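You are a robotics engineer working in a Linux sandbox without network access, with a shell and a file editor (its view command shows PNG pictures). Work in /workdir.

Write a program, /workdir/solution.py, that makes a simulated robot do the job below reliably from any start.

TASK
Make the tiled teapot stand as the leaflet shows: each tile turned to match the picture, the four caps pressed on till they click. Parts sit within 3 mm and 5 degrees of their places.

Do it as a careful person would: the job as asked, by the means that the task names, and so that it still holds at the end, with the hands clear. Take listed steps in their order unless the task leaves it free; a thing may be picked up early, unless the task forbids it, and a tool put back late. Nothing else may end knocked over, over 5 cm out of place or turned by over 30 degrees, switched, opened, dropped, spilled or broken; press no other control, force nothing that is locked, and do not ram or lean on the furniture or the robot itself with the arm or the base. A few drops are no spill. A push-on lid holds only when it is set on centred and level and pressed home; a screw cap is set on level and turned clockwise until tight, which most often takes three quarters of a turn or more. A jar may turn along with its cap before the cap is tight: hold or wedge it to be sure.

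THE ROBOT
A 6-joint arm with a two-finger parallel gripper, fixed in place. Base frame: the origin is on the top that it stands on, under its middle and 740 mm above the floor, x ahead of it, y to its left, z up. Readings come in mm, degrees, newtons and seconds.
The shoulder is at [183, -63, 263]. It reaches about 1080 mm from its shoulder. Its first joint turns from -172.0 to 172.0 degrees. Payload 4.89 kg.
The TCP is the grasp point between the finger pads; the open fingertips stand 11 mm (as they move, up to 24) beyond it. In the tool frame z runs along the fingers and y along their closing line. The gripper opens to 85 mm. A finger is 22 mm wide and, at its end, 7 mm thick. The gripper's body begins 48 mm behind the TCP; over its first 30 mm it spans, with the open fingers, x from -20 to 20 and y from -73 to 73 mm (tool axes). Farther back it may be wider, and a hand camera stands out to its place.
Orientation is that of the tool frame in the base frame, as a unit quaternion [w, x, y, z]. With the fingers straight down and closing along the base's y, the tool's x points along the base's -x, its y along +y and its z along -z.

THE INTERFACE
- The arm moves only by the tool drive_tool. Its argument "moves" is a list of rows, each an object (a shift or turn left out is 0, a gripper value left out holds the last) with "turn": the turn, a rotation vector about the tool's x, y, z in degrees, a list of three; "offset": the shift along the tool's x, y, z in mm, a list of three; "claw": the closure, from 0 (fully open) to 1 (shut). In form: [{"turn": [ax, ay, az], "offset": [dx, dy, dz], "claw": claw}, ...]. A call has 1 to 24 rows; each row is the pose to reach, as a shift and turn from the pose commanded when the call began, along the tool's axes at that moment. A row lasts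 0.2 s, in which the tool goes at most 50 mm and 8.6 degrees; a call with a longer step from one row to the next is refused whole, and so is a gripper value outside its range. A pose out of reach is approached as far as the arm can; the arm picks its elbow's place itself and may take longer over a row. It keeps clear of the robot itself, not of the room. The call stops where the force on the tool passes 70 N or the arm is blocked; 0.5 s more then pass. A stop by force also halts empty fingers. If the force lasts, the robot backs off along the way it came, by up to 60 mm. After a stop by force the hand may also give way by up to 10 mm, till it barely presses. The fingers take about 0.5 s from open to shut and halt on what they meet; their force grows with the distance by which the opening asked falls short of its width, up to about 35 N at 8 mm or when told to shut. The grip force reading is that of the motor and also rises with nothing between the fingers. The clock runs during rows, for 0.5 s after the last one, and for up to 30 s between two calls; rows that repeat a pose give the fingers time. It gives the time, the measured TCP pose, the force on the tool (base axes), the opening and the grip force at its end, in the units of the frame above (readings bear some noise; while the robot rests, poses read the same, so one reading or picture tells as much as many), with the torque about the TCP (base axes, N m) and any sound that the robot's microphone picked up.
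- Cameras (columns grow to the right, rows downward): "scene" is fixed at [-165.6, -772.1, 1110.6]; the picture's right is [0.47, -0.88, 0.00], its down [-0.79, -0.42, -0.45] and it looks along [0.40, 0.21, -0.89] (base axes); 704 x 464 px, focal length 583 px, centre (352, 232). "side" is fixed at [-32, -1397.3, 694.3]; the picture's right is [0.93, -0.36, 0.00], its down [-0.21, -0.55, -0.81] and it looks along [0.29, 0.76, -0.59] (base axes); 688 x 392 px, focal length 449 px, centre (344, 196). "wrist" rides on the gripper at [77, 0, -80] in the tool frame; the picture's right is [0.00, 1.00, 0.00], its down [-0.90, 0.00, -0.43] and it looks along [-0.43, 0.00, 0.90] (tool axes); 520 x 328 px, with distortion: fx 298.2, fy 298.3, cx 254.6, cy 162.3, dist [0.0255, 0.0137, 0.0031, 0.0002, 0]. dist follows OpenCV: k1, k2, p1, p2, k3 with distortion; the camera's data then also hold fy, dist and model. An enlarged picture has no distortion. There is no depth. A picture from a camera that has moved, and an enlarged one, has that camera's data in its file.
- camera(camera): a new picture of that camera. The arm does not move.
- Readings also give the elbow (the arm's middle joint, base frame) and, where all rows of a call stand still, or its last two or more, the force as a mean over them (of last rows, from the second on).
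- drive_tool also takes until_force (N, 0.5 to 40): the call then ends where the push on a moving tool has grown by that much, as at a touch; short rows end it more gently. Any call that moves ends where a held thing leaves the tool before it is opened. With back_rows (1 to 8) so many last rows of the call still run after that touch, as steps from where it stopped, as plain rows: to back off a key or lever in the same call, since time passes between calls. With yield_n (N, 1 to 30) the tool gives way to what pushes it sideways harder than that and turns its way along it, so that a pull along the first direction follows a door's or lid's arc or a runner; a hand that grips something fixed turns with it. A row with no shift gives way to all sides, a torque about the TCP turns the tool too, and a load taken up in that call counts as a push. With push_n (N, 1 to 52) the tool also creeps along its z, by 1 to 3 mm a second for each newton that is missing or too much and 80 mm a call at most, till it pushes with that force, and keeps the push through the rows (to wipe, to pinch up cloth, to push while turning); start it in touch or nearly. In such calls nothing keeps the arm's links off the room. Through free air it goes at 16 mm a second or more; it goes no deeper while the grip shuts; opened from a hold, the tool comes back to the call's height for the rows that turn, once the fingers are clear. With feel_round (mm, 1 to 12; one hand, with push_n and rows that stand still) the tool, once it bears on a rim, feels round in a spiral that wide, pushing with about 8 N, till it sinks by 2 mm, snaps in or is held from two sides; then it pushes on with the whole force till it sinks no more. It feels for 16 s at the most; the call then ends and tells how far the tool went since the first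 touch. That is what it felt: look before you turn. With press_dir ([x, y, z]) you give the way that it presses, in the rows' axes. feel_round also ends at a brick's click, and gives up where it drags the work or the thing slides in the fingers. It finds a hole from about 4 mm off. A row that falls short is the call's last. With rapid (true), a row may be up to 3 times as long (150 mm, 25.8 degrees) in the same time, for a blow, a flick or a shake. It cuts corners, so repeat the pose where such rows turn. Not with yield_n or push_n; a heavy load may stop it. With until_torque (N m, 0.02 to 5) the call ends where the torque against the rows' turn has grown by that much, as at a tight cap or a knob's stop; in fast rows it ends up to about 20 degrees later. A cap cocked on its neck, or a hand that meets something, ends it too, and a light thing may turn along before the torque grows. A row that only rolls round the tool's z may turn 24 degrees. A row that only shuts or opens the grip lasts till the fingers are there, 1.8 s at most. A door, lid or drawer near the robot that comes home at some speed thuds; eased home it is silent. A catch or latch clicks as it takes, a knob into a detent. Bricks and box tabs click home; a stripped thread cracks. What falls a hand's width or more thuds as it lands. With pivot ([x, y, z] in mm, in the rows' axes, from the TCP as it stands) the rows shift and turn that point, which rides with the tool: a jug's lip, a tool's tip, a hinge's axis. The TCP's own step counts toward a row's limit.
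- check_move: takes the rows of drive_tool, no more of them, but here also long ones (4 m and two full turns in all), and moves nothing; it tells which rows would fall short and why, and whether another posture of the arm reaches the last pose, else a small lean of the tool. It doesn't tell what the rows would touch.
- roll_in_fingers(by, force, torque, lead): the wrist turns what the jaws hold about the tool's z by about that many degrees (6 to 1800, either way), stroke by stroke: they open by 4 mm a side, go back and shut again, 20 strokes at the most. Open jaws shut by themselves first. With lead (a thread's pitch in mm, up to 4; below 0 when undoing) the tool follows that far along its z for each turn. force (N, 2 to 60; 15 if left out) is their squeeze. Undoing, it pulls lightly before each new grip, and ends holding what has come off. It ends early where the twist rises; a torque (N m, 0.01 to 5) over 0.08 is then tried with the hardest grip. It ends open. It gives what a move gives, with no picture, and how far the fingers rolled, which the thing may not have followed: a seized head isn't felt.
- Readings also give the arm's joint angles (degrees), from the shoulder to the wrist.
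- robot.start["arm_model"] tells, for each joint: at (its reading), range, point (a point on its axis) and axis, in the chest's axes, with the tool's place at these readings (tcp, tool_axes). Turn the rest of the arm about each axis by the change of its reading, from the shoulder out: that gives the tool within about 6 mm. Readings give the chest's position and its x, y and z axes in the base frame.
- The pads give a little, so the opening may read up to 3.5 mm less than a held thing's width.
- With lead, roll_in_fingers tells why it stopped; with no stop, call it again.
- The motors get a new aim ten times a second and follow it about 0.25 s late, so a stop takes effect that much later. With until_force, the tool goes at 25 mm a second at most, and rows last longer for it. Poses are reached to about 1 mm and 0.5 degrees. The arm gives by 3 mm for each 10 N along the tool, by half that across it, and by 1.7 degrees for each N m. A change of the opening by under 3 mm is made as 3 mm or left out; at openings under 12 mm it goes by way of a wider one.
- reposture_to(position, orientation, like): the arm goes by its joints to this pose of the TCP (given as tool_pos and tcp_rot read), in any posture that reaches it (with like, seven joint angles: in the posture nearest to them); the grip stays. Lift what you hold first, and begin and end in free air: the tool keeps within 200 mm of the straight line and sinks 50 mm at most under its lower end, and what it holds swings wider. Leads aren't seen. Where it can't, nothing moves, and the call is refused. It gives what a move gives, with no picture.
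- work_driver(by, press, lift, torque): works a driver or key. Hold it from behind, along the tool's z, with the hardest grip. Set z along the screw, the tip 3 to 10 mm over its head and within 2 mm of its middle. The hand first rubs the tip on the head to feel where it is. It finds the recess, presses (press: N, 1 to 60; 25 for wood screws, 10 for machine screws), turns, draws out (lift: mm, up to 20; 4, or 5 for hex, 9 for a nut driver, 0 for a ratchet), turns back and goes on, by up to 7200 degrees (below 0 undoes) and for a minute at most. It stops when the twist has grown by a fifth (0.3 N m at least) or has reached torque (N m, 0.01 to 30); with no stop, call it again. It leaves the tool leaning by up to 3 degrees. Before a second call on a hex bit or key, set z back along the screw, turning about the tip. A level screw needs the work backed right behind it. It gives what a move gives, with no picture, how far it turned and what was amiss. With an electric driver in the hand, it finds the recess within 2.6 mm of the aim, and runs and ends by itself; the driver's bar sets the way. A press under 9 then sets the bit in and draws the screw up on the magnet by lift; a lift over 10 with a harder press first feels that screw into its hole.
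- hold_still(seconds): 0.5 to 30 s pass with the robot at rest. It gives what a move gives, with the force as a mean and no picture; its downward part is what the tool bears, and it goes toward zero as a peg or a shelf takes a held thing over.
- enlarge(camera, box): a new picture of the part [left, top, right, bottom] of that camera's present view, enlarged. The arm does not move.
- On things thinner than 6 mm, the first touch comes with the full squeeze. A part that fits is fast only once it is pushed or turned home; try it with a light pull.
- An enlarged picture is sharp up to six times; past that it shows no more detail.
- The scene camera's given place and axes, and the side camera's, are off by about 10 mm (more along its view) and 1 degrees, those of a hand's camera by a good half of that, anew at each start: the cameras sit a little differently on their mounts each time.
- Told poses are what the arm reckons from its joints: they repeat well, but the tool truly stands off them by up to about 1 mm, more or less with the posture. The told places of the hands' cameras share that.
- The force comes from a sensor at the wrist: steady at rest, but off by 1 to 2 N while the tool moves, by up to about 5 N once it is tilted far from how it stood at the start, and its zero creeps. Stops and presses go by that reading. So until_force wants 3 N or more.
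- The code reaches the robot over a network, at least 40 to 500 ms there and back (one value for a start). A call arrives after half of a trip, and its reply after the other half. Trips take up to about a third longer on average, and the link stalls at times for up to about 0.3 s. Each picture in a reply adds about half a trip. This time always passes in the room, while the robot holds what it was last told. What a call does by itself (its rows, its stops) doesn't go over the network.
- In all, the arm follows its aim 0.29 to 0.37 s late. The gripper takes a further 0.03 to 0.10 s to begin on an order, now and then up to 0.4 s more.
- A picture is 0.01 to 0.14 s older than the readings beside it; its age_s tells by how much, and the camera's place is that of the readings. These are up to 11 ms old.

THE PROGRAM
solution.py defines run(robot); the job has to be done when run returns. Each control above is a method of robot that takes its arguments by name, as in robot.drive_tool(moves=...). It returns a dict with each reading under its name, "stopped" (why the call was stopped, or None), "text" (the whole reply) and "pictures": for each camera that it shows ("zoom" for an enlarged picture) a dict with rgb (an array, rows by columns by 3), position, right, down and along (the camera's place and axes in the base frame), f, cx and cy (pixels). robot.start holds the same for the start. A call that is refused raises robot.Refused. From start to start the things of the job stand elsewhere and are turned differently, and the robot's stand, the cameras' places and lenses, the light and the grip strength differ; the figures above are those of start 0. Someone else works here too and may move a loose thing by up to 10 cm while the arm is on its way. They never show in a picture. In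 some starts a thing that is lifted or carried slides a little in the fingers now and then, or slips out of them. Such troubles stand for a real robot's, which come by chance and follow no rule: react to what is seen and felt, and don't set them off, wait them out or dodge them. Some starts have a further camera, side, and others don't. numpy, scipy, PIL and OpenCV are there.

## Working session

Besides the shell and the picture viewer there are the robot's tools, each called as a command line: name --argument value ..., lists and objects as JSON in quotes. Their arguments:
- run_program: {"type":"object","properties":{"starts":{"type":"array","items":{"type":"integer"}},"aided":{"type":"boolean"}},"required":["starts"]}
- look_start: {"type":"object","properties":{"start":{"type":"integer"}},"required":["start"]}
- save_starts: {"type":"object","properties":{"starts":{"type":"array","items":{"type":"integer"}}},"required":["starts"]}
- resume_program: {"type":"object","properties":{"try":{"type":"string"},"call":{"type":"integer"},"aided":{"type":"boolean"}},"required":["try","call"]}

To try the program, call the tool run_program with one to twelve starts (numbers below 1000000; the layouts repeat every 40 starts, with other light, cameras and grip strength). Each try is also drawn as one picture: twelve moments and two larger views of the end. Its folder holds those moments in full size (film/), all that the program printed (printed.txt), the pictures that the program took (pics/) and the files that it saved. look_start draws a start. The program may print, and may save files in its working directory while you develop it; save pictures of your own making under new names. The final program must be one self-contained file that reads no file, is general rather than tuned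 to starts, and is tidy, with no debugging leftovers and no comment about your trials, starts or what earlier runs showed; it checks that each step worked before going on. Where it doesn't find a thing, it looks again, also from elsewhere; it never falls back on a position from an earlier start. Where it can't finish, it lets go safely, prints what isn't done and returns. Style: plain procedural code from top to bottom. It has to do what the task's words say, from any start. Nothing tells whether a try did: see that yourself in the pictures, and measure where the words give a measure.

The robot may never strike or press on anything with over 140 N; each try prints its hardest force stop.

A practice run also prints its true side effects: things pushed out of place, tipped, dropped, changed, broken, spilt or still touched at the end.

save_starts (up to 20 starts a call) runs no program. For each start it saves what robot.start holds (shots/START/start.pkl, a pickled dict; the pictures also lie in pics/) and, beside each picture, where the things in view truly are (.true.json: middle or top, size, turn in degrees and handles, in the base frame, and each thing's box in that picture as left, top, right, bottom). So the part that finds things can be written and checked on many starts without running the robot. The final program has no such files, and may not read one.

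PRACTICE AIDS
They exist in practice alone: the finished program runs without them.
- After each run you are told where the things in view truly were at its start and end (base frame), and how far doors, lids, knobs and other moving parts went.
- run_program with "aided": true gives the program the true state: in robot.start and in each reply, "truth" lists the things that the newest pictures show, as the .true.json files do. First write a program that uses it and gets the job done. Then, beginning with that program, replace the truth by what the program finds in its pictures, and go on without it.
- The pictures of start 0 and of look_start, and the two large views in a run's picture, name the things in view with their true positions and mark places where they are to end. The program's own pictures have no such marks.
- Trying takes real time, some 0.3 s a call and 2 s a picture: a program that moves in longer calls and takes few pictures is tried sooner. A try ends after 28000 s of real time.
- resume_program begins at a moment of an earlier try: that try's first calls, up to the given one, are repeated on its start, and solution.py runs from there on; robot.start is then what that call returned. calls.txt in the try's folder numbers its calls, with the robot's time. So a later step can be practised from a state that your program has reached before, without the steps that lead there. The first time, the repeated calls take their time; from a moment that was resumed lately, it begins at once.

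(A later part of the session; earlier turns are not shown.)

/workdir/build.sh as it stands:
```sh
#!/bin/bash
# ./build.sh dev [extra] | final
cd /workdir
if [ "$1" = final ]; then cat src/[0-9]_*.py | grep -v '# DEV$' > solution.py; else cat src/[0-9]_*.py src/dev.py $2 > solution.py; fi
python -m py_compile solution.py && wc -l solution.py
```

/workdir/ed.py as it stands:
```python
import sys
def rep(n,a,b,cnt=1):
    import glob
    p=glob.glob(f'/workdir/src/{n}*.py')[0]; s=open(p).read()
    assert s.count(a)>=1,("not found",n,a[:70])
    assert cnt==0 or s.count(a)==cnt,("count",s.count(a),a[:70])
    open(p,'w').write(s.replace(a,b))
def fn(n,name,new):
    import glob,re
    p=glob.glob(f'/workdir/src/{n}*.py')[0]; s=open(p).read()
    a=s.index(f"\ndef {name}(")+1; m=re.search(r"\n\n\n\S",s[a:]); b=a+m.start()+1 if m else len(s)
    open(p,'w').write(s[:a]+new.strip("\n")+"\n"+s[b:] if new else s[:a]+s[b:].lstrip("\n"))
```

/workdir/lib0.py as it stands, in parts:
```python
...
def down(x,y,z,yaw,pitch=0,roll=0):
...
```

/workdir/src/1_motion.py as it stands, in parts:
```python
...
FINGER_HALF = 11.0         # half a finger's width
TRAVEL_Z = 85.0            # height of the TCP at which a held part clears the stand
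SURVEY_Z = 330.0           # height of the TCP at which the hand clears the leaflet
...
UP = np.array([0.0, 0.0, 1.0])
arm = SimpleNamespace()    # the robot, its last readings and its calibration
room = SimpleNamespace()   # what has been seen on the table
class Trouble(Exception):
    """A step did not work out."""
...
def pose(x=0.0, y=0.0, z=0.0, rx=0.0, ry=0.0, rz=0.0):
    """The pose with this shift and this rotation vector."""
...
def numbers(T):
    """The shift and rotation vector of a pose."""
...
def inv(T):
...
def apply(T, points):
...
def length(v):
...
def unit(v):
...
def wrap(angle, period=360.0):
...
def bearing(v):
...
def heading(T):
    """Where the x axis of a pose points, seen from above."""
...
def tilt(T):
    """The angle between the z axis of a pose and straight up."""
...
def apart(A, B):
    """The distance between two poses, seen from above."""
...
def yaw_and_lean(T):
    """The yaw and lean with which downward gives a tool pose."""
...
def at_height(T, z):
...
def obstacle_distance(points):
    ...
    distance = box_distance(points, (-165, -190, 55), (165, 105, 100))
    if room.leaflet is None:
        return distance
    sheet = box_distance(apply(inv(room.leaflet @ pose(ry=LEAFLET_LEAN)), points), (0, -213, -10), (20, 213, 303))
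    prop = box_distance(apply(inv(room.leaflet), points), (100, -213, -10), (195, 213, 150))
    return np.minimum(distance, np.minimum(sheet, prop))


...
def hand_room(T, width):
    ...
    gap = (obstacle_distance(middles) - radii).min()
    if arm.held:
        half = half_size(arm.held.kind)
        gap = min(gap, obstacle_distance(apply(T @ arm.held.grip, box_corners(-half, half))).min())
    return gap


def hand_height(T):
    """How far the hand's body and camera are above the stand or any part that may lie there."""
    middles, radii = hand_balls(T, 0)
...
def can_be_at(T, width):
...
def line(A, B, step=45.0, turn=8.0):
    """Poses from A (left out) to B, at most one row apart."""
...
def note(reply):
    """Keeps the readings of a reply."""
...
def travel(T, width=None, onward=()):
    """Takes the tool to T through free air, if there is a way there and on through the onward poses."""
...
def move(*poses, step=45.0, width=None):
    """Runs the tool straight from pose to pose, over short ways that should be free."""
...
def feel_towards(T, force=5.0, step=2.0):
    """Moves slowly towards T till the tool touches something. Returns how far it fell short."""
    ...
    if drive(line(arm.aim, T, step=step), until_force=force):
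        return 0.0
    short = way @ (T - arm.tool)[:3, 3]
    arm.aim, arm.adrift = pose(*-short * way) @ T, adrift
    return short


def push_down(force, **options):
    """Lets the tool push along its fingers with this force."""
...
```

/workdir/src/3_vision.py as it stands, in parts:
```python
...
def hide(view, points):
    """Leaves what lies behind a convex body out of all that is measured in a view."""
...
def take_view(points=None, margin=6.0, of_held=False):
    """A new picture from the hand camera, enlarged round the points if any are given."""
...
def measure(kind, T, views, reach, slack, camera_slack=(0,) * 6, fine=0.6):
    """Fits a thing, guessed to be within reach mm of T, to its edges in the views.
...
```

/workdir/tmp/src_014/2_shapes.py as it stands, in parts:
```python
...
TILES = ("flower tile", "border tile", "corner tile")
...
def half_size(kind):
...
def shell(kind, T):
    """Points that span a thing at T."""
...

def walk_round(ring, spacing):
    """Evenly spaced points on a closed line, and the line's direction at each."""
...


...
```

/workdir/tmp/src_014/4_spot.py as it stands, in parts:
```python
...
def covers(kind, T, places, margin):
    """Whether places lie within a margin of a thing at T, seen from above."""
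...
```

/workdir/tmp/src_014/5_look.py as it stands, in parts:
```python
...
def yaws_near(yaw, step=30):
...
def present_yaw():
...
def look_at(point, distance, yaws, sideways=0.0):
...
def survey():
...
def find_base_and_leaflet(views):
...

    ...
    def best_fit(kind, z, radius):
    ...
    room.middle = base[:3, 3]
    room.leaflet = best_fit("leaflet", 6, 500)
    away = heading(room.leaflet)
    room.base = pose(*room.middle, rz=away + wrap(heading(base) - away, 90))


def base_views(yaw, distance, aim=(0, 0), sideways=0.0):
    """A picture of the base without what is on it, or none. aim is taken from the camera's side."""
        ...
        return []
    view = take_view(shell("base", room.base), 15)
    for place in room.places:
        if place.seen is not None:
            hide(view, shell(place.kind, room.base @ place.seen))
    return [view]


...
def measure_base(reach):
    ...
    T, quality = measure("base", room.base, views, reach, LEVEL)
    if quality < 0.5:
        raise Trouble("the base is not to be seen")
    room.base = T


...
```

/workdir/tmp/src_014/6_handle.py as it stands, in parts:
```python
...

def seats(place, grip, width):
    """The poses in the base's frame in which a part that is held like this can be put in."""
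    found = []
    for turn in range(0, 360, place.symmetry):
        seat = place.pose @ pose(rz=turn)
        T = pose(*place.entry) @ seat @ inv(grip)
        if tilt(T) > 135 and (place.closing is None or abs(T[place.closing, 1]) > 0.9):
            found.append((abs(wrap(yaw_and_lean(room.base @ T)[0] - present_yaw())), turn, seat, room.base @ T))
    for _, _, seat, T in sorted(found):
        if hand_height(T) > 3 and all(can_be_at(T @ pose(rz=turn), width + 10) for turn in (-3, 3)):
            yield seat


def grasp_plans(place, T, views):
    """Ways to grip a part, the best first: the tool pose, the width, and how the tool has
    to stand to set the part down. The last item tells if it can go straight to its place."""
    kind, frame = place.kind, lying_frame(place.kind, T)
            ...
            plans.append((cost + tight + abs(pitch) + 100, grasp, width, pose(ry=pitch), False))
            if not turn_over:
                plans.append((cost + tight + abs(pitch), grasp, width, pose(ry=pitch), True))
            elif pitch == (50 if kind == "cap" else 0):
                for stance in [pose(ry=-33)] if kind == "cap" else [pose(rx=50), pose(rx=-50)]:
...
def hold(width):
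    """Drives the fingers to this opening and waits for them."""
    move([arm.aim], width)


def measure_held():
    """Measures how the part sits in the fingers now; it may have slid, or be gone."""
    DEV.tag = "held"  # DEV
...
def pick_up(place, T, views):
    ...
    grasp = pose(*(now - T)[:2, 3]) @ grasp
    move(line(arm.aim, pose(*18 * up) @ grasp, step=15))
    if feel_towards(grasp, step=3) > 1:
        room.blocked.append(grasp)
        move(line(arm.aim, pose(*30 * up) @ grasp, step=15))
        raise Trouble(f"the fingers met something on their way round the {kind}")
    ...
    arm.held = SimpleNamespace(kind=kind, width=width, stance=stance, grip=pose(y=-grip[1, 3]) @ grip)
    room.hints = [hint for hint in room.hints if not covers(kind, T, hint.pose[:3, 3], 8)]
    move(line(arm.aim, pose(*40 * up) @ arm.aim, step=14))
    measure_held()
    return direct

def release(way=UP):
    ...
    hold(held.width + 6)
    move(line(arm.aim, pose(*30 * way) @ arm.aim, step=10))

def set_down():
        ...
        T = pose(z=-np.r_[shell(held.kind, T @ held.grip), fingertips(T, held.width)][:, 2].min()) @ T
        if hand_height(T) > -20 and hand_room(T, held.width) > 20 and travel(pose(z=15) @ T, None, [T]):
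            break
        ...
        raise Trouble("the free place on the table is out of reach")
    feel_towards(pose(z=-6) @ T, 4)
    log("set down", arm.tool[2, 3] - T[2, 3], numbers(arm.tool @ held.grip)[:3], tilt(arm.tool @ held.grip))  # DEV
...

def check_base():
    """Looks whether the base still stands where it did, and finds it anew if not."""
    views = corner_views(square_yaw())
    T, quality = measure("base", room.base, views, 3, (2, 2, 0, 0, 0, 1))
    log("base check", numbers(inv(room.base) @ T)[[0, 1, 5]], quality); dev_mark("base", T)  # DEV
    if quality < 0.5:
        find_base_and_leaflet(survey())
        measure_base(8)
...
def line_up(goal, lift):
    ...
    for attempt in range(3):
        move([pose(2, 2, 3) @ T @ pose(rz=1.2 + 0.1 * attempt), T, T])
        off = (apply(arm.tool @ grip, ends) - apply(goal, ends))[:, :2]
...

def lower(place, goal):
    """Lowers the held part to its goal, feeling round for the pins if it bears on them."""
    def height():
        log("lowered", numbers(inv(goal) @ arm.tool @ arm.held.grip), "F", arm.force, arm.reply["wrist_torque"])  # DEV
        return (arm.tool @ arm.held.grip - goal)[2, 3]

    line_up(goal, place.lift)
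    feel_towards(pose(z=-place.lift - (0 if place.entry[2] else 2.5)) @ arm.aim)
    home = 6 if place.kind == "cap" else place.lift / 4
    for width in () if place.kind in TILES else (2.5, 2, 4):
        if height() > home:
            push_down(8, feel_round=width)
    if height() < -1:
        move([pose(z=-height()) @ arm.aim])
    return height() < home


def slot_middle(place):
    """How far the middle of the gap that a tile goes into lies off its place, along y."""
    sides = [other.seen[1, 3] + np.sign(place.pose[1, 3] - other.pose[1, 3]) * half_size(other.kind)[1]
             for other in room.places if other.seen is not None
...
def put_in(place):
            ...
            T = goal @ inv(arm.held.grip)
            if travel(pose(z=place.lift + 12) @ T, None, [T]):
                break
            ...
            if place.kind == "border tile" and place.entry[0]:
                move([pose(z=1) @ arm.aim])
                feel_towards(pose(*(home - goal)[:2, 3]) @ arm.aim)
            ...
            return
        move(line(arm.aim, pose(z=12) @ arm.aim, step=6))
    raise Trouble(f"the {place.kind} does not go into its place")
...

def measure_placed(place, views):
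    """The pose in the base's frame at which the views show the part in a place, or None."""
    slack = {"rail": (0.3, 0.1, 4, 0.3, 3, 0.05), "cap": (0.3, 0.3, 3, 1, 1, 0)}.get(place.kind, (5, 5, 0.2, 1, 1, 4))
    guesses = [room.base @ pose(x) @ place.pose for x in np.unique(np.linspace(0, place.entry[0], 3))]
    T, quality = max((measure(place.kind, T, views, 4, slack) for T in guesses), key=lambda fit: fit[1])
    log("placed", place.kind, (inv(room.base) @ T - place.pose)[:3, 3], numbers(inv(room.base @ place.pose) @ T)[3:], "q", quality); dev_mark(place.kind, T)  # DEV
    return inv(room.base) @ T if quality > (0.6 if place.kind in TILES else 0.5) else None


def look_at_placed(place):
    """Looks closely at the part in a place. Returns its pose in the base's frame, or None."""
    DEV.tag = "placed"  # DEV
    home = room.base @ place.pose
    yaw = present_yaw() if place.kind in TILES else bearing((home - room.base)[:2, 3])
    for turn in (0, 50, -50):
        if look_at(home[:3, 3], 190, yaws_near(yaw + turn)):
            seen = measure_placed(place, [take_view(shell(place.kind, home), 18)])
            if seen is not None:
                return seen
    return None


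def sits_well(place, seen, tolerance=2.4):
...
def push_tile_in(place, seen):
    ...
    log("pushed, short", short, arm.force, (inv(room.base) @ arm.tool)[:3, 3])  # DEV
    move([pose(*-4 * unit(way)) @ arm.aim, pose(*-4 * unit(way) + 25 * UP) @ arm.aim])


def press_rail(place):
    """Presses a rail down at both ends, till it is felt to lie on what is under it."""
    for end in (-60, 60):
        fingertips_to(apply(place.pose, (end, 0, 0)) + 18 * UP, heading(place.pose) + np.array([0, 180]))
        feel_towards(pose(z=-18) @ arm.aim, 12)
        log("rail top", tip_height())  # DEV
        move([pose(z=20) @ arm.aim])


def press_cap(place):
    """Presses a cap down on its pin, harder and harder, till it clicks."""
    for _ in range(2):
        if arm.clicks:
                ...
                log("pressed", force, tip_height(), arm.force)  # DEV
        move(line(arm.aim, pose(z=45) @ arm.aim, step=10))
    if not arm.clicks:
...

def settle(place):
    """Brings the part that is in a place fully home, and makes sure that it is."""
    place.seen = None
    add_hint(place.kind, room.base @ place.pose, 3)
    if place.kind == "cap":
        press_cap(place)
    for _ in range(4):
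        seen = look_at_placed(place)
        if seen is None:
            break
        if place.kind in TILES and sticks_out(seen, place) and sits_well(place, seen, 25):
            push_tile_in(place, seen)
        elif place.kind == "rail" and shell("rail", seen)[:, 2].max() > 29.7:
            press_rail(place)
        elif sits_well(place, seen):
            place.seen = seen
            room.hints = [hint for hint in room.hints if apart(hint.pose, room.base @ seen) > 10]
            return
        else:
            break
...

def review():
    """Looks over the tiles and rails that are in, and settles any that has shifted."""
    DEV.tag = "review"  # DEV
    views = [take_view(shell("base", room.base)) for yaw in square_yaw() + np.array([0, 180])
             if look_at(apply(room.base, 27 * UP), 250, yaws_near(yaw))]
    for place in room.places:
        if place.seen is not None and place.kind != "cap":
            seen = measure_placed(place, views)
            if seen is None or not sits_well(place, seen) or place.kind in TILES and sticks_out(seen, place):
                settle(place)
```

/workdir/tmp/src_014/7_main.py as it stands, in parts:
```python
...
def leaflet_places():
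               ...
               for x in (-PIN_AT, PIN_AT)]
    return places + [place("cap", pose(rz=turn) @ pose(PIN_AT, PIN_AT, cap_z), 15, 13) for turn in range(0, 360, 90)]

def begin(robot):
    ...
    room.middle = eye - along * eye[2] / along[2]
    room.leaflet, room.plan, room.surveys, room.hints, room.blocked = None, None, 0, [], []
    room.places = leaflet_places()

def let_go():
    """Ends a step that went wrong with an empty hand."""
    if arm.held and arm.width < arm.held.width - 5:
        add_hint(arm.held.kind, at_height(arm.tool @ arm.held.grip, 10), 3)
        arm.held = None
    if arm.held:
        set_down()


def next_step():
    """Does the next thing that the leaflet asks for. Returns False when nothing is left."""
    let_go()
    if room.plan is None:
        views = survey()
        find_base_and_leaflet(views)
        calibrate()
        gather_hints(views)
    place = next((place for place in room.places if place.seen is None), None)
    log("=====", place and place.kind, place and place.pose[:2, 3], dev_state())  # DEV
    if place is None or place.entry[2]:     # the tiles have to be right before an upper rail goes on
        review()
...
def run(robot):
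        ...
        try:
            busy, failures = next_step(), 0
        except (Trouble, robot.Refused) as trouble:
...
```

```bash
cd /workdir && python - <<'E'
from ed import *
rep(1,'TRAVEL_Z = 85.0 ','TRAVEL_Z = 90.0 ')
rep(1,'''        return 0.0
    short = way''','''        return 0.0
    if "as was asked" not in (arm.reply["stopped"] or ""):
        raise Trouble("the arm did not get there: " + (arm.reply["stopped"] or "out of reach"))
    short = way''')
rep(6,'''            if not turn_over:
                plans.append((cost + tight + abs(pitch), grasp, width, pose(ry=pitch), True))
            elif pitch == (50 if kind == "cap" else 0):''','''            if not turn_over and pitch == 0:
                plans.append((cost + tight, grasp, width, np.eye(4), True))
            elif turn_over and pitch == (50 if kind == "cap" else 0):''')
rep(6,'''    """Ways to grip a part, the best first: the tool pose, the width, and how the tool has
    to stand to set the part down. The last item tells if it can go straight to its place."""''','''    """Ways to grip a part, the best first: the tool pose, the width, how the tool has to stand
    to set the part down, and whether the grip is square, so that it can go straight to its place."""''')
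fn(6,'seats','''def seats(place, grip, width):
    """The poses in the base's frame in which a part that is held like this can be put in."""
    # With the camera over the stand, a cap is seen against the table, not against the wood.
    yaw = bearing((room.base - room.base @ place.pose)[:2, 3]) if place.kind == "cap" else present_yaw()
    found = []
    for turn in range(0, 360, place.symmetry):
        seat = place.pose @ pose(rz=turn)
        T = pose(*place.entry) @ seat @ inv(grip)
        if tilt(T) > 165 and (place.closing is None or abs(T[place.closing, 1]) > 0.9):
            found.append((abs(wrap(yaw_and_lean(room.base @ T)[0] - yaw)), turn, seat, room.base @ T))
    for _, _, seat, T in sorted(found):
        if all(can_be_at(T @ pose(rz=turn), width + 10) for turn in (-3, 3)):
            yield seat
''')
rep(6,'    move([arm.aim], width)','    move(arm.aim, width=width)')
fn(6,'measure_held','''def sits_in_fingers():
    """Measures how the part sits in the fingers. False if it is gone, or has slid beyond telling.

    One picture gives a tile's whole pose, but that of a plain part only while it stays as it was gripped.
    """
    DEV.tag = "held"  # DEV
    held = arm.held
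    slack = {"rail": (4, 0.1, 0.1, 0.1, 0.6, 0.1), "cap": (2, 2, 0.1, 0.5, 0.5, 0)}.get(held.kind, (6, 6, 6, 9, 9, 9))
    view = take_view(shell(held.kind, arm.tool @ held.grip), 10, of_held=True)
    expected = arm.tool @ held.grip
    for reach in (2.5, 6, 12) if held.kind in TILES else (2.5,):
        T, quality = measure(held.kind, expected, [view], reach, slack)
        log("held", numbers(inv(arm.tool) @ T @ inv(expected) @ arm.tool)[3:], (inv(arm.tool) @ T)[:3, 3] - held.grip[:3, 3], "at", (inv(arm.tool) @ T)[:3, 3], "q", quality, "w", arm.width, dev_truth(held.kind, T)); dev_mark(held.kind, T)  # DEV
        if quality > 0.7 if held.kind in TILES else quality > 0.5 and shifted(held.kind, T, expected) < 2:
            held.grip = inv(arm.tool) @ T
            return True
    return False
''')
rep(2,'''def walk_round(''','''def shifted(kind, A, B):
    """How far any point of a thing goes, at most, from one pose to another."""
    return length(shell(kind, A) - shell(kind, B)).max()


def walk_round(''')
rep(6,'move(line(arm.aim, pose(*18 * up) @ grasp, step=15))','move(pose(*18 * up) @ grasp, step=15)')
rep(6,'move(line(arm.aim, pose(*30 * up) @ grasp, step=15))','move(pose(*30 * up) @ grasp, step=15)')
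rep(6,'''    room.hints = [hint for hint in room.hints if not covers(kind, T, hint.pose[:3, 3], 8)]
    move(line(arm.aim, pose(*40 * up) @ arm.aim, step=14))
    measure_held()
    return direct''','''    if feel_towards(pose(z=40) @ grasp, 10, 4) or not sits_in_fingers():
        feel_towards(grasp, 4, 4)
        release()
        raise Trouble(f"the {kind} did not come up cleanly")
    room.hints = [hint for hint in room.hints if not covers(kind, T, hint.pose[:3, 3], 8)]
    return direct''')
rep(6,'move(line(arm.aim, pose(*30 * way) @ arm.aim, step=10))','move(pose(*30 * way) @ arm.aim, step=10)')
rep(6,'travel(pose(z=15) @ T, None, [T])','travel(pose(z=30) @ T, None, [T])')
rep(6,'feel_towards(pose(z=-6) @ T, 4)','feel_towards(pose(z=-6) @ T, 4, 3)')
fn(6,'check_base','''def check_base():
    """Looks whether the base still stands where it did, and measures it anew if not."""
    T, quality = measure("base", room.base, corner_views(square_yaw()), 3, (2, 2, 0, 0, 0, 1))
    log("base check", numbers(inv(room.base) @ T)[[0, 1, 5]], quality); dev_mark("base", T)  # DEV
    if quality < 0.5 or shifted("base", T, room.base) > 1.2:
        measure_base(12 if quality < 0.5 else 4)
''')
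rep(5,'''    if quality < 0.5:
        raise Trouble("the base is not to be seen")
    room.base = T''','''    if quality < 0.5:
        room.known = False
        raise Trouble("the base is no longer where it was seen")
    room.base = T''')
rep(5,'''    room.leaflet = best_fit("leaflet", 6, 500)
    away = heading(room.leaflet)
''','''    if room.leaflet is None:
        room.leaflet = best_fit("leaflet", 6, 500)
    away = heading(room.leaflet if room.base is None else room.base)
''')
rep(6,'move([pose(2, 2, 3) @ T @ pose(rz=1.2 + 0.1 * attempt), T, T])','move(pose(2, 2, 3) @ T @ pose(rz=1.2 + 0.1 * attempt), T, T)')
fn(6,'lower','''def lower(place, goal):
    """Lowers the held part towards its goal, feeling round for the pins if it bears on them.

    Returns whether it has gone in. One that has slid onto a pin is not pulled off again.
    """
    def height():
        return (arm.tool @ arm.held.grip - goal)[2, 3]

    line_up(goal, place.lift)
    feel_towards(pose(z=-place.lift - (0 if place.entry[2] else 2.5)) @ arm.aim)
    log("lowered", numbers(inv(goal) @ arm.tool @ arm.held.grip), "F", arm.force, arm.reply["wrist_torque"])  # DEV
    gone_in = 4.5 if place.kind in TILES else place.lift - 8.5
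    for width in () if place.kind in TILES else (2.5, 4):
        if height() > gone_in:
            push_down(8, feel_round=width)
            log("felt round", numbers(inv(goal) @ arm.tool @ arm.held.grip), "F", arm.force, arm.reply["wrist_torque"])  # DEV
    if height() < -1:
        move(pose(z=-height()) @ arm.aim)
    return height() < gone_in
''')
rep(6,'if travel(pose(z=place.lift + 12) @ T, None, [T]):','if travel(pose(z=40) @ T, None, [T]):')
rep(6,'''        measure_held()
        if lower''','''        if not sits_in_fingers():
            raise Trouble(f"the {place.kind} has slid in the fingers")
        if lower''')
rep(6,'move([pose(z=1) @ arm.aim])','move(pose(z=1) @ arm.aim)')
rep(6,'move(line(arm.aim, pose(z=12) @ arm.aim, step=6))','move(pose(z=12) @ arm.aim, step=6)')
rep(6,'move([pose(*-4 * unit(way)) @ arm.aim, pose(*-4 * unit(way) + 25 * UP) @ arm.aim])','move(pose(*-4 * unit(way)) @ arm.aim, pose(*-4 * unit(way) + 25 * UP) @ arm.aim)')
rep(6,'''+ 18 * UP, heading(place.pose) + np.array([0, 180]))
        feel_towards(pose(z=-18) @ arm.aim, 12)''','''+ 36 * UP, heading(place.pose) + np.array([0, 180]))
        feel_towards(pose(z=-36) @ arm.aim, 12, 3)''')
rep(6,'move([pose(z=20) @ arm.aim])','move(pose(z=20) @ arm.aim)')
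rep(6,'move(line(arm.aim, pose(z=45) @ arm.aim, step=10))','move(pose(z=45) @ arm.aim, step=10)')
rep(6,'''    for _ in range(4):
        seen = look_at_placed(place)
        if seen is None:
            break
        if place.kind in TILES and sticks_out(seen, place) and sits_well(place, seen, 25):
            push_tile_in(place, seen)
        elif place.kind == "rail" and shell("rail", seen)[:, 2].max() > 29.7:
            press_rail(place)
''','''    for _ in range(2 if place.kind == "rail" else 4):
        seen = look_at_placed(place)
        if place.kind == "rail" and (seen is None or shell("rail", seen)[:, 2].max() > 29.7):
            press_rail(place)
        elif seen is None:
            break
        elif place.kind in TILES and sticks_out(seen, place) and sits_well(place, seen, 25):
            push_tile_in(place, seen)
''')
rep(7,'15, 13) for turn','15, 14.5) for turn')
rep(7,'''    room.leaflet, room.plan, room.surveys, room.hints, room.blocked = None, None, 0, [], []
''','''    room.leaflet, room.base, room.known, room.surveys, room.hints, room.blocked = None, None, False, 0, [], []
''')
rep(7,'''    if arm.held and arm.width < arm.held.width - 5:
        add_hint(arm.held.kind, at_height(arm.tool @ arm.held.grip, 10), 3)
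        arm.held = None
    if arm.held:
        set_down()
''','''    if arm.held:
        note(arm.robot.hold_still(seconds=1))
        if arm.width > arm.held.width - 5:
            set_down()
        else:
            add_hint(arm.held.kind, at_height(arm.tool @ arm.held.grip, 10), 3)
            arm.held = None
''')
rep(7,'''def next_step():''','''def next_step(wary):''')
rep(7,'''    if room.plan is None:
        views = survey()
        find_base_and_leaflet(views)
        calibrate()
        gather_hints(views)
''','''    if not room.known:
        views = survey()
        find_base_and_leaflet(views)
        calibrate()
        gather_hints(views)
        room.known = True
''')
rep(7,'if place is None or place.entry[2]:     #','if wary or place is None or place.entry[2]:     #')
rep(7,'next_step(), 0','next_step(failures > 1), 0')
E
grep -n "placed rail\|rail top" runs/01[24]_start*/log.txt | cut -c1-130; ./build.sh dev
```

```text
runs/012_start16/log.txt:17:[ 188| 32] placed rail [ 0.63 -0.59  0.11] [0.74 0.15 0.13] q 0.89
runs/012_start16/log.txt:37:[ 260| 44] placed rail [-0.05  0.02  0.27] [ 0.02  0.27 -0.06] q 0.88
runs/012_start16/log.txt:201:[ 929|146] placed rail [0.05 0.01 0.85] [ 1.25  0.13 -0.11] q 0.69
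runs/012_start16/log.txt:220:[1017|160] placed rail [ 0.62 -0.24  0.54] [-0.77  0.17  0.08] q 0.82
runs/012_start2/log.txt:51:[ 190| 37] placed rail [-0.32 -0.53  0.04] [ 0.18 -0.52 -0.31] q 0.9
runs/012_start2/log.txt:70:[ 240| 51] placed rail [0.37 0.62 0.25] [-0.33 -0.05 -0.08] q 0.9
runs/012_start2/log.txt:234:[ 739|145] placed rail [-0.55 -0.24  1.01] [ 1.21  0.01 -0.08] q 0.62
runs/012_start2/log.txt:283:[ 953|177] placed rail [-2.18 -0.31  1.82] [-0.03  1.05 -1.68] q 0.61
runs/012_start2/log.txt:284:[ 960|177] rail top 30.98
runs/012_start2/log.txt:285:[ 965|177] rail top 27.68
runs/012_start2/log.txt:286:[ 970|178] placed rail [0.28 0.59 0.09] [-0.33 -0.36  0.08] q 0.8
runs/014_start0/log.txt:89:[ 468| 81] placed rail [ 0.06 -0.1  -1.1 ] [-0.07  0.67 -0.01] q 0.83
runs/014_start0/log.txt:109:[ 525| 89] placed rail [ 0.51  0.04 -0.54] [ 0.03 -0.36  0.02] q 0.81
runs/014_start9/log.txt:30:[ 213| 43] placed rail [-0.01 -0.08 -0.33] [ 0.04  0.3  -0.01] q 0.85
runs/014_start9/log.txt:56:[ 285| 58] placed rail [-0.27 -0.07  0.4 ] [-0.11 -0.12 -0.01] q 0.89
runs/014_start9/log.txt:209:[ 720|143] placed rail [-0.22 -0.09  0.54] [-0.07 -0.01 -0.  ] q 0.49
runs/014_start9/log.txt:210:[ 724|144] placed rail [-0.25 -0.13 -1.45] [-0.11  0.11 -0.01] q 0.77
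runs/014_start9/log.txt:211:[ 724|144] placed rail [ 0.04 -0.04 -0.21] [ 0.11  0.31 -0.02] q 0.48
runs/014_start9/log.txt:212:[ 730|145] placed rail [-0.17 -0.01  1.15] [ 0.1   0.12 -0.  ] q 0.74
runs/014_start9/log.txt:237:[ 771|153] placed rail [-0.11 -0.21  0.25] [0.04 0.22 0.01] q 0.72
runs/014_start9/log.txt:239:[ 782|155] placed rail [-0.35  0.02  3.37] [-0.15  2.35 -0.03] q 0.32
runs/014_start9/log.txt:240:[ 792|156] placed rail [ 0.16 -0.13 -1.23] [-0.12  0.04 -0.02] q 0.73
runs/014_start9/log.txt:241:[ 792|156] placed rail [-0.05  0.03  3.18] [ 0.13  2.71 -0.02] q 0.29
runs/014_start9/log.txt:242:[ 798|157] placed rail [-0.3   0.04  0.67] [ 0.11  0.09 -0.01] q 0.72
runs/014_start9/log.txt:252:[ 798|157] placed rail [0.01 0.18 0.17] [-0.05 -0.07  0.06] q 0.69
runs/014_start9/log.txt:268:[ 839|165] placed rail [-0.08 -0.07  0.4 ] [ 0.06  0.19 -0.01] q 0.79
runs/014_start9/log.txt:376:[1107|208] placed rail [ 0.01 -0.11  0.96] [ 0.12  0.58 -0.06] q 0.36
runs/014_start9/log.txt:377:[1114|209] placed rail [-0.   -0.05 -1.37] [-0.19  0.2  -0.  ] q 0.69
runs/014_start9/log.txt:378:[1114|209] placed rail [ 0.01 -0.34  0.35] [-0.39  0.18 -0.08] q 0.44
runs/014_start9/log.txt:379:[1120|210] placed rail [0.04 0.05 0.88] [ 0.15 -0.28 -0.  ] q 0.68
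runs/014_start9/log.txt:389:[1120|210] placed rail [-0.02  0.01  0.89] [ 0.18 -0.06 -0.01] q 0.49
runs/014_start9/log.txt:390:[1125|211] placed rail [-0.06 -0.13  0.59] [0.1  0.49 0.01] q 0.51
runs/014_start9/log.txt:391:[1125|211] placed rail [-0.1  -0.2  -0.65] [-0.14  0.24 -0.01] q 0.47
runs/014_start9/log.txt:392:[1134|212] placed rail [ 0.01 -0.11  0.3 ] [ 0.02  0.1  -0.01] q 0.62
1529 solution.py
```

```bash
cd /workdir && python - <<'E'
from ed import *
rep(5,'''    view = take_view(shell("base", room.base), 15)
    for place in room.places:
        if place.seen is not None:
            hide(view, shell(place.kind, room.base @ place.seen))
    return [view]
''','''    return [without_fitted(take_view(shell("base", room.base), 15))]
''')
rep(5,'''def base_views(''','''def without_fitted(view):
    """The view with the parts that are in the stand left out."""
    for place in room.places:
        if place.seen is not None:
            hide(view, shell(place.kind, room.base @ place.seen))
    return view


def base_views(''')
fn(6,'measure_placed','''def measure_placed(place, views):
    """The pose in the base's frame at which the views show the part in a place, or None."""
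    slack = (5, 5, 0.2, 1, 1, 4) if place.kind in TILES else (0.3, 0.1, 0.1, 0, 0, 0.05)
    guesses = [room.base @ pose(x) @ place.pose for x in np.unique(np.linspace(0, place.entry[0], 3))]
    T, quality = max((measure(place.kind, T, views, 4, slack) for T in guesses), key=lambda fit: fit[1])
    log("placed", place.kind, (inv(room.base) @ T - place.pose)[:3, 3], numbers(inv(room.base @ place.pose) @ T)[3:], "q", quality); dev_mark(place.kind, T)  # DEV
    return inv(room.base) @ T if quality > (0.6 if place.kind in TILES else 0.45) else None
''')
fn(6,'look_at_placed','''def look_at_placed(place):
    """Looks closely at the tile or rail in a place. Returns its pose in the base's frame, or None."""
    DEV.tag = "placed"  # DEV
    home = room.base @ place.pose
    yaw = present_yaw() if place.kind in TILES else bearing((home - room.base)[:2, 3])
    for turn in (0, 50, -50):
        if look_at(home[:3, 3], 190, yaws_near(yaw + turn)):
            view = take_view(shell(place.kind, home), 18)
            seen = measure_placed(place, [view if place.kind in TILES else without_fitted(view)])
            if seen is not None:
                return seen
    return None
''')
fn(6,'press_rail','''def press_rail(place):
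    """Presses a rail down, end by end, till both ends are felt to be at their height."""
    heights = [np.inf]
    for end in (-55, 55) * 3:
        fingertips_to(apply(place.pose, (end, 0, 0)) + 36 * UP, heading(place.pose) + np.array([0, 180]))
        heights.append(feel_towards(pose(z=-36) @ arm.aim, 10, 3) - half_size("rail")[2])
        log("rail top", tip_height(), heights[-1], arm.force)  # DEV
        move(pose(z=20) @ arm.aim)
        if np.abs(heights[-2:]).max() < 1.6:
            return
    raise Trouble("the rail does not lie flat in its place")
''')
fn(6,'settle','''def settle(place):
    """Brings the part that is in a place fully home, and makes sure that it is."""
    place.seen = None
    add_hint(place.kind, room.base @ place.pose, 3)
    if place.kind == "cap":
        press_cap(place)
    if place.kind == "rail":
        press_rail(place)
    for _ in range(4):
        seen = place.pose if place.kind == "cap" else look_at_placed(place)
        if sits_well(place, seen):
            place.seen = seen
            room.hints = [hint for hint in room.hints if apart(hint.pose, room.base @ seen) > 10]
            return
        if seen is None or not sticks_out(place, seen):
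            break
        push_tile_in(place, seen)
    raise Trouble(f"the {place.kind} does not sit in its place")
''')
fn(6,'sits_well','')
fn(6,'sticks_out','''def sticks_out(place, seen):
    """Whether a part is a tile that is in the way of an upper rail that is still to come."""
    sides = [np.sign(other.pose[0, 3]) for other in room.places if other.kind == "rail" and other.seen is None]
    return place.kind in TILES and any((shell(place.kind, seen)[:, 0] * side).max() > 72.7 for side in sides)


def sits_well(place, seen):
    if seen is None or sticks_out(place, seen):
        return False
    off = numbers(inv(place.pose) @ seen)
    return length(off[:3]) < 2.4 and length(off[3:]) < 4
''')
fn(6,'review','''def review():
    """Looks over the tiles that are in, and settles any that has shifted."""
    DEV.tag = "review"  # DEV
    check_base()
    views = [take_view(shell("base", room.base)) for yaw in square_yaw() + np.array([0, 180])
             if look_at(apply(room.base, 27 * UP), 250, yaws_near(yaw))]
    for place in room.places:
        if place.kind in TILES and place.seen is not None and not sits_well(place, measure_placed(place, views)):
            settle(place)
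''')
E
grep -n "placed .* tile\|pushed" runs/014_start9/log.txt | cut -c1-130 | head -40; ./build.sh dev
```

```text
70:[ 316| 66] placed flower tile [-0.16 -0.27 -0.  ] [ 0.15  0.02 -0.03] q 0.94
84:[ 354| 74] placed border tile [-0.2  -0.13 -0.02] [-0.09 -0.15 -0.29] q 1.0
115:[ 424| 89] placed border tile [-0.4  -1.54  0.01] [ 0.1   0.06 -0.09] q 1.0
129:[ 472| 97] placed border tile [ 0.1  -0.82 -0.02] [-0.07 -0.09 -0.29] q 1.0
143:[ 512|105] placed border tile [-0.24  0.15  0.  ] [-0.19  0.01 -0.1 ] q 1.0
157:[ 548|113] placed corner tile [18.44 -0.29 -0.01] [ 0.17 -0.06 -0.11] q 1.0
158:[ 557|113] pushed, short 0.0 [0.6 0.7 0.3] [82.82 47.56 43.  ]
159:[ 560|114] placed corner tile [-0.31 -0.82 -0.01] [ 0.07  0.02 -0.32] q 1.0
173:[ 595|122] placed corner tile [-18.51   0.44  -0.02] [ 0.04 -0.06 -0.11] q 1.0
174:[ 604|122] pushed, short 0.0 [-0.9 -0.2  0.1] [-82.81  48.2   43.  ]
175:[ 608|123] placed corner tile [ 0.2   0.36 -0.  ] [ 0.13 -0.07 -0.16] q 1.0
189:[ 649|131] placed corner tile [-18.3   -0.16  -0.01] [-0.2   0.03 -0.15] q 1.0
190:[ 658|131] pushed, short 0.0 [-0.1 -0.4 -0.1] [-83.47 -48.08  42.7 ]
191:[ 661|132] placed corner tile [-0.17 -0.45 -0.  ] [-0.1  -0.   -0.14] q 1.0
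205:[ 696|140] placed corner tile [18.28 -1.02 -0.01] [-0.01  0.   -0.02] q 1.0
206:[ 706|140] pushed, short 0.0 [ 0.9 -0.1  0.2] [ 82.81 -49.04  42.7 ]
207:[ 709|141] placed corner tile [ 0.06 -0.93 -0.01] [ 0.22 -0.02 -0.02] q 1.0
213:[ 730|145] placed flower tile [-0.11 -0.38  0.02] [ 0.03  0.16 -0.23] q 0.95
214:[ 730|145] placed border tile [ 0.21 -0.27  0.06] [ 0.06  0.06 -0.08] q 1.0
215:[ 730|145] placed border tile [-0.28 -1.26 -0.01] [-0.02  0.25 -0.12] q 1.0
216:[ 730|145] placed border tile [-0.07 -0.67  0.01] [ 0.01  0.09 -0.17] q 1.0
217:[ 730|145] placed border tile [-0.15  0.46  0.17] [-0.06 -0.06 -0.04] q 0.97
218:[ 730|145] placed corner tile [ 0.29 -0.21  0.03] [ 0.5  -0.84 -0.23] q 1.0
219:[ 730|145] placed corner tile [0.42 0.34 0.22] [-1.18  0.7  -0.22] q 1.0
220:[ 730|145] placed corner tile [-0.53 -0.26  0.1 ] [ 0.27 -0.69 -0.18] q 1.0
221:[ 730|145] placed corner tile [-0.21 -0.93 -0.01] [-0.72  0.55 -0.05] q 1.0
243:[ 798|157] placed flower tile [-0.18 -0.32 -0.06] [ 0.05  0.12 -0.22] q 0.94
244:[ 798|157] placed border tile [ 0.14 -0.22 -0.02] [ 0.01  0.1  -0.19] q 1.0
245:[ 798|157] placed border tile [-0.34 -1.21 -0.09] [-0.01  0.22 -0.14] q 1.0
246:[ 798|157] placed border tile [-0.14 -0.63 -0.03] [ 0.08 -0.   -0.16] q 1.0
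247:[ 798|157] placed border tile [-0.23  0.53  0.01] [ 0.01  0.01 -0.05] q 0.97
248:[ 798|157] placed corner tile [ 0.09 -0.27  0.02] [-0.01 -0.05 -0.17] q 1.0
249:[ 798|157] placed corner tile [0.22 0.53 0.07] [-0.29  0.11 -0.16] q 1.0
250:[ 798|157] placed corner tile [-0.52 -0.14 -0.03] [-0.11 -0.13 -0.17] q 1.0
251:[ 798|157] placed corner tile [-0.2  -0.94 -0.09] [-0.15  0.21 -0.02] q 1.0
380:[1120|210] placed flower tile [-0.21 -0.45  0.11] [ 0.11 -0.02 -0.2 ] q 0.93
381:[1120|210] placed border tile [ 0.05 -0.41  0.2 ] [-0.1  -0.02 -0.24] q 0.98
382:[1120|210] placed border tile [-0.39 -1.27  0.12] [-0.15  0.18 -0.3 ] q 0.91
383:[1120|210] placed border tile [-0.18 -0.78  0.11] [ 0.07  0.19 -0.08] q 1.0
384:[1120|210] placed border tile [-0.31  0.39  0.12] [-0.05 -0.14 -0.04] q 1.0
1536 solution.py
```

run_program --starts '[0,8,15]' --aided true

```text
start 0: the program crashed; ended at 7763 s after 15649 calls; force stops 0; side effects: none; picture: runs/015_start0/film.png
truly, at the start (base frame, mm): slate base middle [341.0, -581.0, 18.0], turned -98.0 degrees; flower tile middle [321.0, -348.0, 16.0], turned -174.0 degrees; border tile middle [220.0, -174.0, 16.0], turned -2.0 degrees; corner tile middle [459.0, -262.0, 14.0], turned 127.0 degrees; border tile middle [287.0, -189.0, 16.0], turned -1.0 degrees; corner tile middle [220.0, -260.0, 16.0], turned 2.0 degrees; border tile middle [443.0, -361.0, 16.0], turned -10.0 degrees; corner tile middle [326.0, -256.0, 16.0], turned -15.0 degrees; border tile middle [397.0, -124.0, 14.0], turned 64.0 degrees; corner tile middle [220.0, -346.0, 16.0], turned -178.0 degrees; frame rail middle [268.0, -841.0, 16.0], turned -93.0 degrees; frame rail middle [313.0, -949.0, 16.0], turned -81.0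 degrees; frame rail middle [376.0, -846.0, 16.0], turned -93.0 degrees; frame rail middle [428.0, -849.0, 16.0], turned -93.0 degrees; corner cap middle [243.0, -720.0, 15.0], turned -6.0 degrees; corner cap middle [94.0, -863.0, 6.0], turned -66.0 degrees
truly, at the end (base frame, mm): slate base middle [363.0, -518.0, 18.0], turned -111.0 degrees; flower tile middle [321.0, -348.0, 16.0], turned -174.0 degrees; border tile middle [220.0, -174.0, 16.0], turned -2.0 degrees; corner tile middle [459.0, -262.0, 14.0], turned 127.0 degrees; border tile middle [287.0, -189.0, 16.0], turned -1.0 degrees; corner tile middle [220.0, -260.0, 16.0], turned 2.0 degrees; border tile middle [443.0, -361.0, 16.0], turned -10.0 degrees; corner tile middle [326.0, -256.0, 16.0], turned -15.0 degrees; border tile middle [397.0, -124.0, 14.0], turned 64.0 degrees; corner tile middle [220.0, -346.0, 16.0], turned -178.0 degrees; frame rail middle [334.0, -594.0, 21.0], turned -21.0 degrees; frame rail middle [63.0, -559.0, 7.0], turned -81.0 degrees; frame rail middle [376.0, -846.0, 16.0], turned -93.0 degrees; frame rail middle [428.0, -849.0, 16.0], turned -93.0 degrees; corner cap middle [243.0, -720.0, 15.0], turned -6.0 degrees; corner cap middle [94.0, -863.0, 6.0], turned -66.0 degrees
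A step failed: the pictures of the base do not agree.
A step failed: the rail does not sit in its place.
Traceback (most recent call last):
  File "solution.py", line 1476, in run
    busy, failures = next_step(failures > 1), 0
                     ~~~~~~~~~^^^^^^^^^^^^^^
  File "solution.py", line 1452, in next_step
    fetch(place)
    ~~~~~^^^^^^^
  File "solution.py", line 1180, in fetch
    if pick_up(place, *find_part(place)):
                       ~~~~~~~~~^^^^^^^
  File "solution.py", line 947, in find_part
    gather_hints(survey())
    ~~~~~~~~~~~~^^^^^^^^^^
  File "solution.py", line 886, in gather_hints
    room.plan = plan_view(views, room.middle, 560, 0)
                ~~~~~~~~~^^^^^^^^^^^^^^^^^^^^^^^^^^^^
  File "solution.py", line 676, in plan_view
    rgb = (rgb / (weight[..., None] + 1e-9)).astype(np.float32)
                  ~~~~~~^^^^^^^^^^^
TypeError: 'int' object is not subscriptable

start 8: the program ran to its end; ended at 689 s after 460 calls; force stops 0; side effects: none; picture: runs/015_start8/film.png
truly, at the start (base frame, mm): slate base middle [276.0, -556.0, 18.0], turned 89.0 degrees; flower tile middle [308.0, -706.0, 15.0], turned -54.0 degrees; border tile middle [380.0, -926.0, 16.0], turned 178.0 degrees; corner tile middle [200.0, -840.0, 16.0], turned 88.0 degrees; border tile middle [309.0, -968.0, 16.0], turned -30.0 degrees; corner tile middle [380.0, -840.0, 16.0], turned -178.0 degrees; border tile middle [180.0, -767.0, 16.0], turned 155.0 degrees; corner tile middle [290.0, -840.0, 16.0], turned -92.0 degrees; border tile middle [162.0, -919.0, 16.0], turned -89.0 degrees; corner tile middle [380.0, -754.0, 16.0], turned 2.0 degrees; frame rail middle [340.0, -260.0, 16.0], turned 90.0 degrees; frame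 rail middle [288.0, -260.0, 16.0], turned 90.0 degrees; frame rail middle [231.0, -260.0, 16.0], turned 90.0 degrees; frame rail middle [179.0, -260.0, 16.0], turned 90.0 degrees; corner cap middle [440.0, -348.0, 10.0], turned 171.0 degrees; corner cap middle [537.0, -281.0, 6.0], turned -102.0 degrees
truly, at the end (base frame, mm): slate base middle [275.0, -555.0, 18.0], turned 89.0 degrees; flower tile middle [276.0, -556.0, 21.0], turned -91.0 degrees; border tile middle [274.0, -605.0, 21.0], turned -1.0 degrees; corner tile middle [200.0, -840.0, 16.0], turned 88.0 degrees; border tile middle [277.0, -507.0, 21.0], turned 179.0 degrees; corner tile middle [380.0, -840.0, 16.0], turned -178.0 degrees; border tile middle [180.0, -767.0, 16.0], turned 155.0 degrees; corner tile middle [290.0, -840.0, 16.0], turned -92.0 degrees; border tile middle [162.0, -919.0, 16.0], turned -89.0 degrees; corner tile middle [380.0, -754.0, 16.0], turned 2.0 degrees; frame rail middle [277.0, -474.0, 21.0], turned -1.0 degrees; frame rail middle [273.0, -638.0, 21.0], turned -1.0 degrees; frame rail middle [231.0, -260.0, 16.0], turned 90.0 degrees; frame rail middle [179.0, -260.0, 16.0], turned 90.0 degrees; corner cap middle [440.0, -347.0, 10.0], turned 170.0 degrees; corner cap middle [537.0, -281.0, 6.0], turned -102.0 degrees
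A step failed: the border tile is out of the hand's reach.
A step failed: the border tile is out of the hand's reach.
A step failed: the border tile is out of the hand's reach.
A step failed: the border tile is out of the hand's reach.
A step failed: the border tile is out of the hand's reach.
A step failed: the border tile is out of the hand's reach.
A step failed: the border tile is out of the hand's reach.
A step failed: the border tile is out of the hand's reach.
Not done: border tile, border tile, corner tile, corner tile, corner tile, corner tile, rail, rail, cap, cap, cap, cap

start 15: the program ran to its end; ended at 2128 s after 1775 calls; force stops 1, the hardest at 106 N; side effects: none; picture: runs/015_start15/film.png
truly, at the start (base frame, mm): slate base middle [531.0, -271.0, 18.0], turned -57.0 degrees; flower tile middle [379.0, 103.0, 16.0], turned 45.0 degrees; border tile middle [208.0, -38.0, 16.0], turned 43.0 degrees; corner tile middle [431.0, 55.0, 16.0], turned -50.0 degrees; border tile middle [427.0, -140.0, 13.0], turned -67.0 degrees; corner tile middle [269.0, -99.0, 16.0], turned 47.0 degrees; border tile middle [503.0, -61.0, 14.0], turned -162.0 degrees; corner tile middle [332.0, -35.0, 16.0], turned 133.0 degrees; border tile middle [304.0, 135.0, 13.0], turned -141.0 degrees; corner tile middle [328.0, -227.0, 15.0], turned -142.0 degrees; frame rail middle [813.0, -564.0, 16.0], turned 138.0 degrees; frame rail middle [744.0, -444.0, 16.0], turned -45.0 degrees; frame rail middle [784.0, -403.0, 16.0], turned -45.0 degrees; frame rail middle [821.0, -367.0, 16.0], turned -45.0 degrees; corner cap middle [576.0, -448.0, 15.0], turned -7.0 degrees; corner cap middle [672.0, -603.0, 6.0], turned 35.0 degrees
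truly, at the end (base frame, mm): 
A step failed: the rail has slid in the fingers.
A step failed: the arm did not get there: stopped in row 10: the held thing left the tool; the commanded pose is now the measured one.
A step failed: the rail does not lie flat in its place.
A step failed: the rail is no longer where it was seen.
A step failed: the rail is no longer where it was seen.
A step failed: the rail is no longer where it was seen.
A step failed: the cap did not come up cleanly.
A step failed: the cap did not come up cleanly.
A step failed: the cap did not come up cleanly.
A step failed: the cap does not click.
The stand is finished.
```

```bash
cd /workdir; cat > lg <<'E'
#!/bin/bash
# lg RUN t0 t1 [width]
grep -v -e 'check:' -e '  lies' -e anchor runs/$1/log.txt | awk -F'[][|]' -v a=$2 -v b=$3 '$2+0>=a && $2+0<=b' | sed 's/  */ /g' | uniq | cut -c1-${4:-170}
E
chmod +x lg; ./lg 015_start0 0 700 | head -70; grep -c 'check:' runs/015_start0/log.txt; grep 'check:' runs/015_start0/log.txt | sed 's/.*\] (//' | sed 's/[0-9.]\+/N/g' | sort | uniq -c | sort -rn | head -5
```

```text
[ 81| 14] base [(0.85, 0.36)] [ 333.46 -584.93 0. 0. 0. 81.94]
[ 81| 14] leaflet [(0.61, 0.3)] [ 498.03 -579.39 6. 0. 0. 0.73]
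[ 135| 26] calibrated [ 343.67 -582.43 0. 0. 0. -7.33] 0.17 [ 5.17 -1.85 -10.71 0.1 0.68 -0.28] 12
[ 135| 26] TROUBLE the pictures of the base do not agree
[ 212| 40] base [(0.94, 0.51)] [ 362.97 -517.05 0. 0. 0. 71.19]
[ 259| 52] calibrated [ 364.21 -517.14 0. 0. 0. -19.75] 0.8 [ 3.89 -4.36 -11.7 -0.09 0.45 -0.14] 12
[ 259| 52] calibrated [ 364.27 -516.96 0. 0. 0. -19.75] 0.84 [ 3.88 -4.24 -11.7 -0.09 0.45 -0.14] 4
[ 259| 52] ===== rail [ 0. -82.] call 164
[ 286| 53] examine rail [ 268.04 -841.81 14. ] 0.99 [(0.97, 2), (0.71, 116), (0.63, 106)]
[ 289| 55] -> [ 267.54 -841.04 16.22] yaw 87.11 tilt 0.46 q 0.79 | truth off [-0.5 -0. 0.2] yaw -93.0 tilt 0
[ 289| 55] plan cost 11.34 yaw 87.11 lean 0.0 stance [0. 0. 0.] True room 193.51
[ 295| 56] pregrasp [ 0.16 -0.48 -0.36 -0.04 -0.08 0.15] 0.81
[ 301| 56] gripped 18.0 of 18.0 force [0.1 0.6 0.4] [-0.12 0.78 -0.78 -0.16 0. 0.19]
[ 304| 57] held [ 0.02 -0.11 0.26] [0.45 0.27 0.01] at [-7.51 0.27 20.26] q 0.9 w 18.0 | truth off [ 0.9 0.3 -0.1] yaw -93.0 tilt 0
[ 309| 58] base check [-0.13 0.23 0.22] 0.94
[ 314| 59] held [-0.01 -0.15 0.05] [-0.16 -0.01 -0.01] at [-7.67 0.26 20.24] q 0.91 w 18.0 | truth off [ 0.1 1.1 -0.4] yaw -20.0 tilt 0
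[ 316| 59] lined up 0 [ 0.59 0.15 0.44 -0.43]
[ 318| 59] lowered [-0.23 0.04 21.22 -0.07 0.29 0.18] F [0. 1. 0.] [-0.06, 0.08, 0.0]
[ 337| 59] !! the tool went since the first touch: [-3.3, 0.6, -2.1] | stopped in row 6: it sank and bears again, or is held from two sides; the commanded pose is now the
[ 337| 59] felt round [ 3.2 0.7 -2.33 0.11 0.66 -1.1 ] F [ 0.1 0.9 -0.1] [-0.11, -0.07, 0.03]
[ 348| 59] rail top 27.88 -0.12 [0.3 0.4 1.1]
[ 356| 59] rail top 27.58 -0.42 [0.6 0.8 1.5]
[ 362| 60] placed rail [-0. -0.19 -0.08] [ 0. 0. -0.01] q 0.27
[ 375| 61] placed rail [-0.42 -0.22 -0.04] [0. 0. 0.] q 0.2
[ 386| 62] placed rail [-0.07 -0.16 -0.04] [ 0. 0. -0.05] q 0.27
[ 386| 62] TROUBLE the rail does not sit in its place
[ 386| 62] ===== rail [ 0. -82.] call 211
[ 390| 63] base check [-1.45 -0.39 -0.77] 0.77
[ 429| 70] examine rail [ 336.56 -594.14 21. ] 3.0 [(0.99, 2)]
[ 433| 72] -> [ 333.77 -594.39 20.99] yaw 159.35 tilt 0.12 q 0.89 | truth off [-0.2 -0.4 -0. ] yaw -21.0 tilt 0
[ 433| 72] plan cost 47.05 yaw -20.65 lean 0.0 stance [0. 0. 0.] True room 102.31
[ 445| 73] pregrasp [-0.23 -0.05 0.21 0.09 -0.15 0.03] 0.81
[ 451| 73] gripped 18.0 of 18.0 force [ 0.4 0.5 -0.3] [-0.19 -0.01 -0.51 0.25 0.07 -0.03]
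[ 454| 74] held [ 0. -0.44 -0.04] [-0.17 0. -0. ] at [-8.1 0. 19.39] q 0.91 w 18.0 | truth off [ 0.1 0.5 -0.5] yaw -21.0 tilt 0
[ 458| 75] base check [-0.09 -0.53 0.03] 0.99
[ 461| 76] held [ 0.01 -0.13 -0.01] [-0. 0.02 -0.01] at [-8.1 0.02 19.38] q 0.91 w 18.0 | truth off [0. 0. 0.3] yaw -21.0 tilt 1
[ 464| 76] lined up 0 [-0.1 -0.26 0.04 0.25]
[ 468| 76] lowered [-0.05 0.14 -0.23 0.02 -0.37 -0.16] F [0.3 0.3 0.8] [0.01, 0.14, 0.01]
[ 477| 76] rail top 27.98 -0.02 [-0.5 1.1 0.9]
[ 484| 76] rail top 27.88 -0.12 [ 0.5 0.6 -0.2]
[ 497| 77] placed rail [-0.05 -0.33 -0.12] [ 0. 0. -0.06] q 0.83
[ 497| 77] ===== rail [ 0. 82.] call 272
[ 501| 78] examine rail [ 312.69 -949.67 14. ] 0.99 [(0.99, 2)]
[ 505| 80] -> [ 312.59 -949.38 16.29] yaw 99.29 tilt 0.15 q 0.98 | truth off [-0.4 -0.4 0.3] yaw -81.0 tilt 0
[ 505| 80] plan cost 124.73 yaw 99.29 lean 20.0 stance [ 0. -20. 0.] False room 187.76
[ 511| 81] pregrasp [ 0.3 -0.42 -0.39 -0.04 0.35 -0.21] 0.84
[ 517| 81] gripped 18.0 of 18.0 force [ 0.4 0.4 -0.5] [ 0.15 0.01 -0.15 -0.09 -0.01 0. ]
[ 520| 82] held [-0.02 -0.13 -0.04] [ 0.08 0.04 -0.05] at [-7.95 0.04 26.17] q 0.75 w 18.0 | truth off [0.1 0.5 0.5] yaw -81.0 tilt 0
[ 529| 84] free spot [ 62.97 -559.05 0. ] 0.1 0.03 0.1
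[ 536| 84] set down -0.73 [ 63.33 -558.64 6.78] 0.2
15352
  15340 row N: the arm would meet the robot's body; short by N mm and N degrees; another pos
     12 row N: the arm would meet the robot's body; short by N mm and N degrees; no clear po
```

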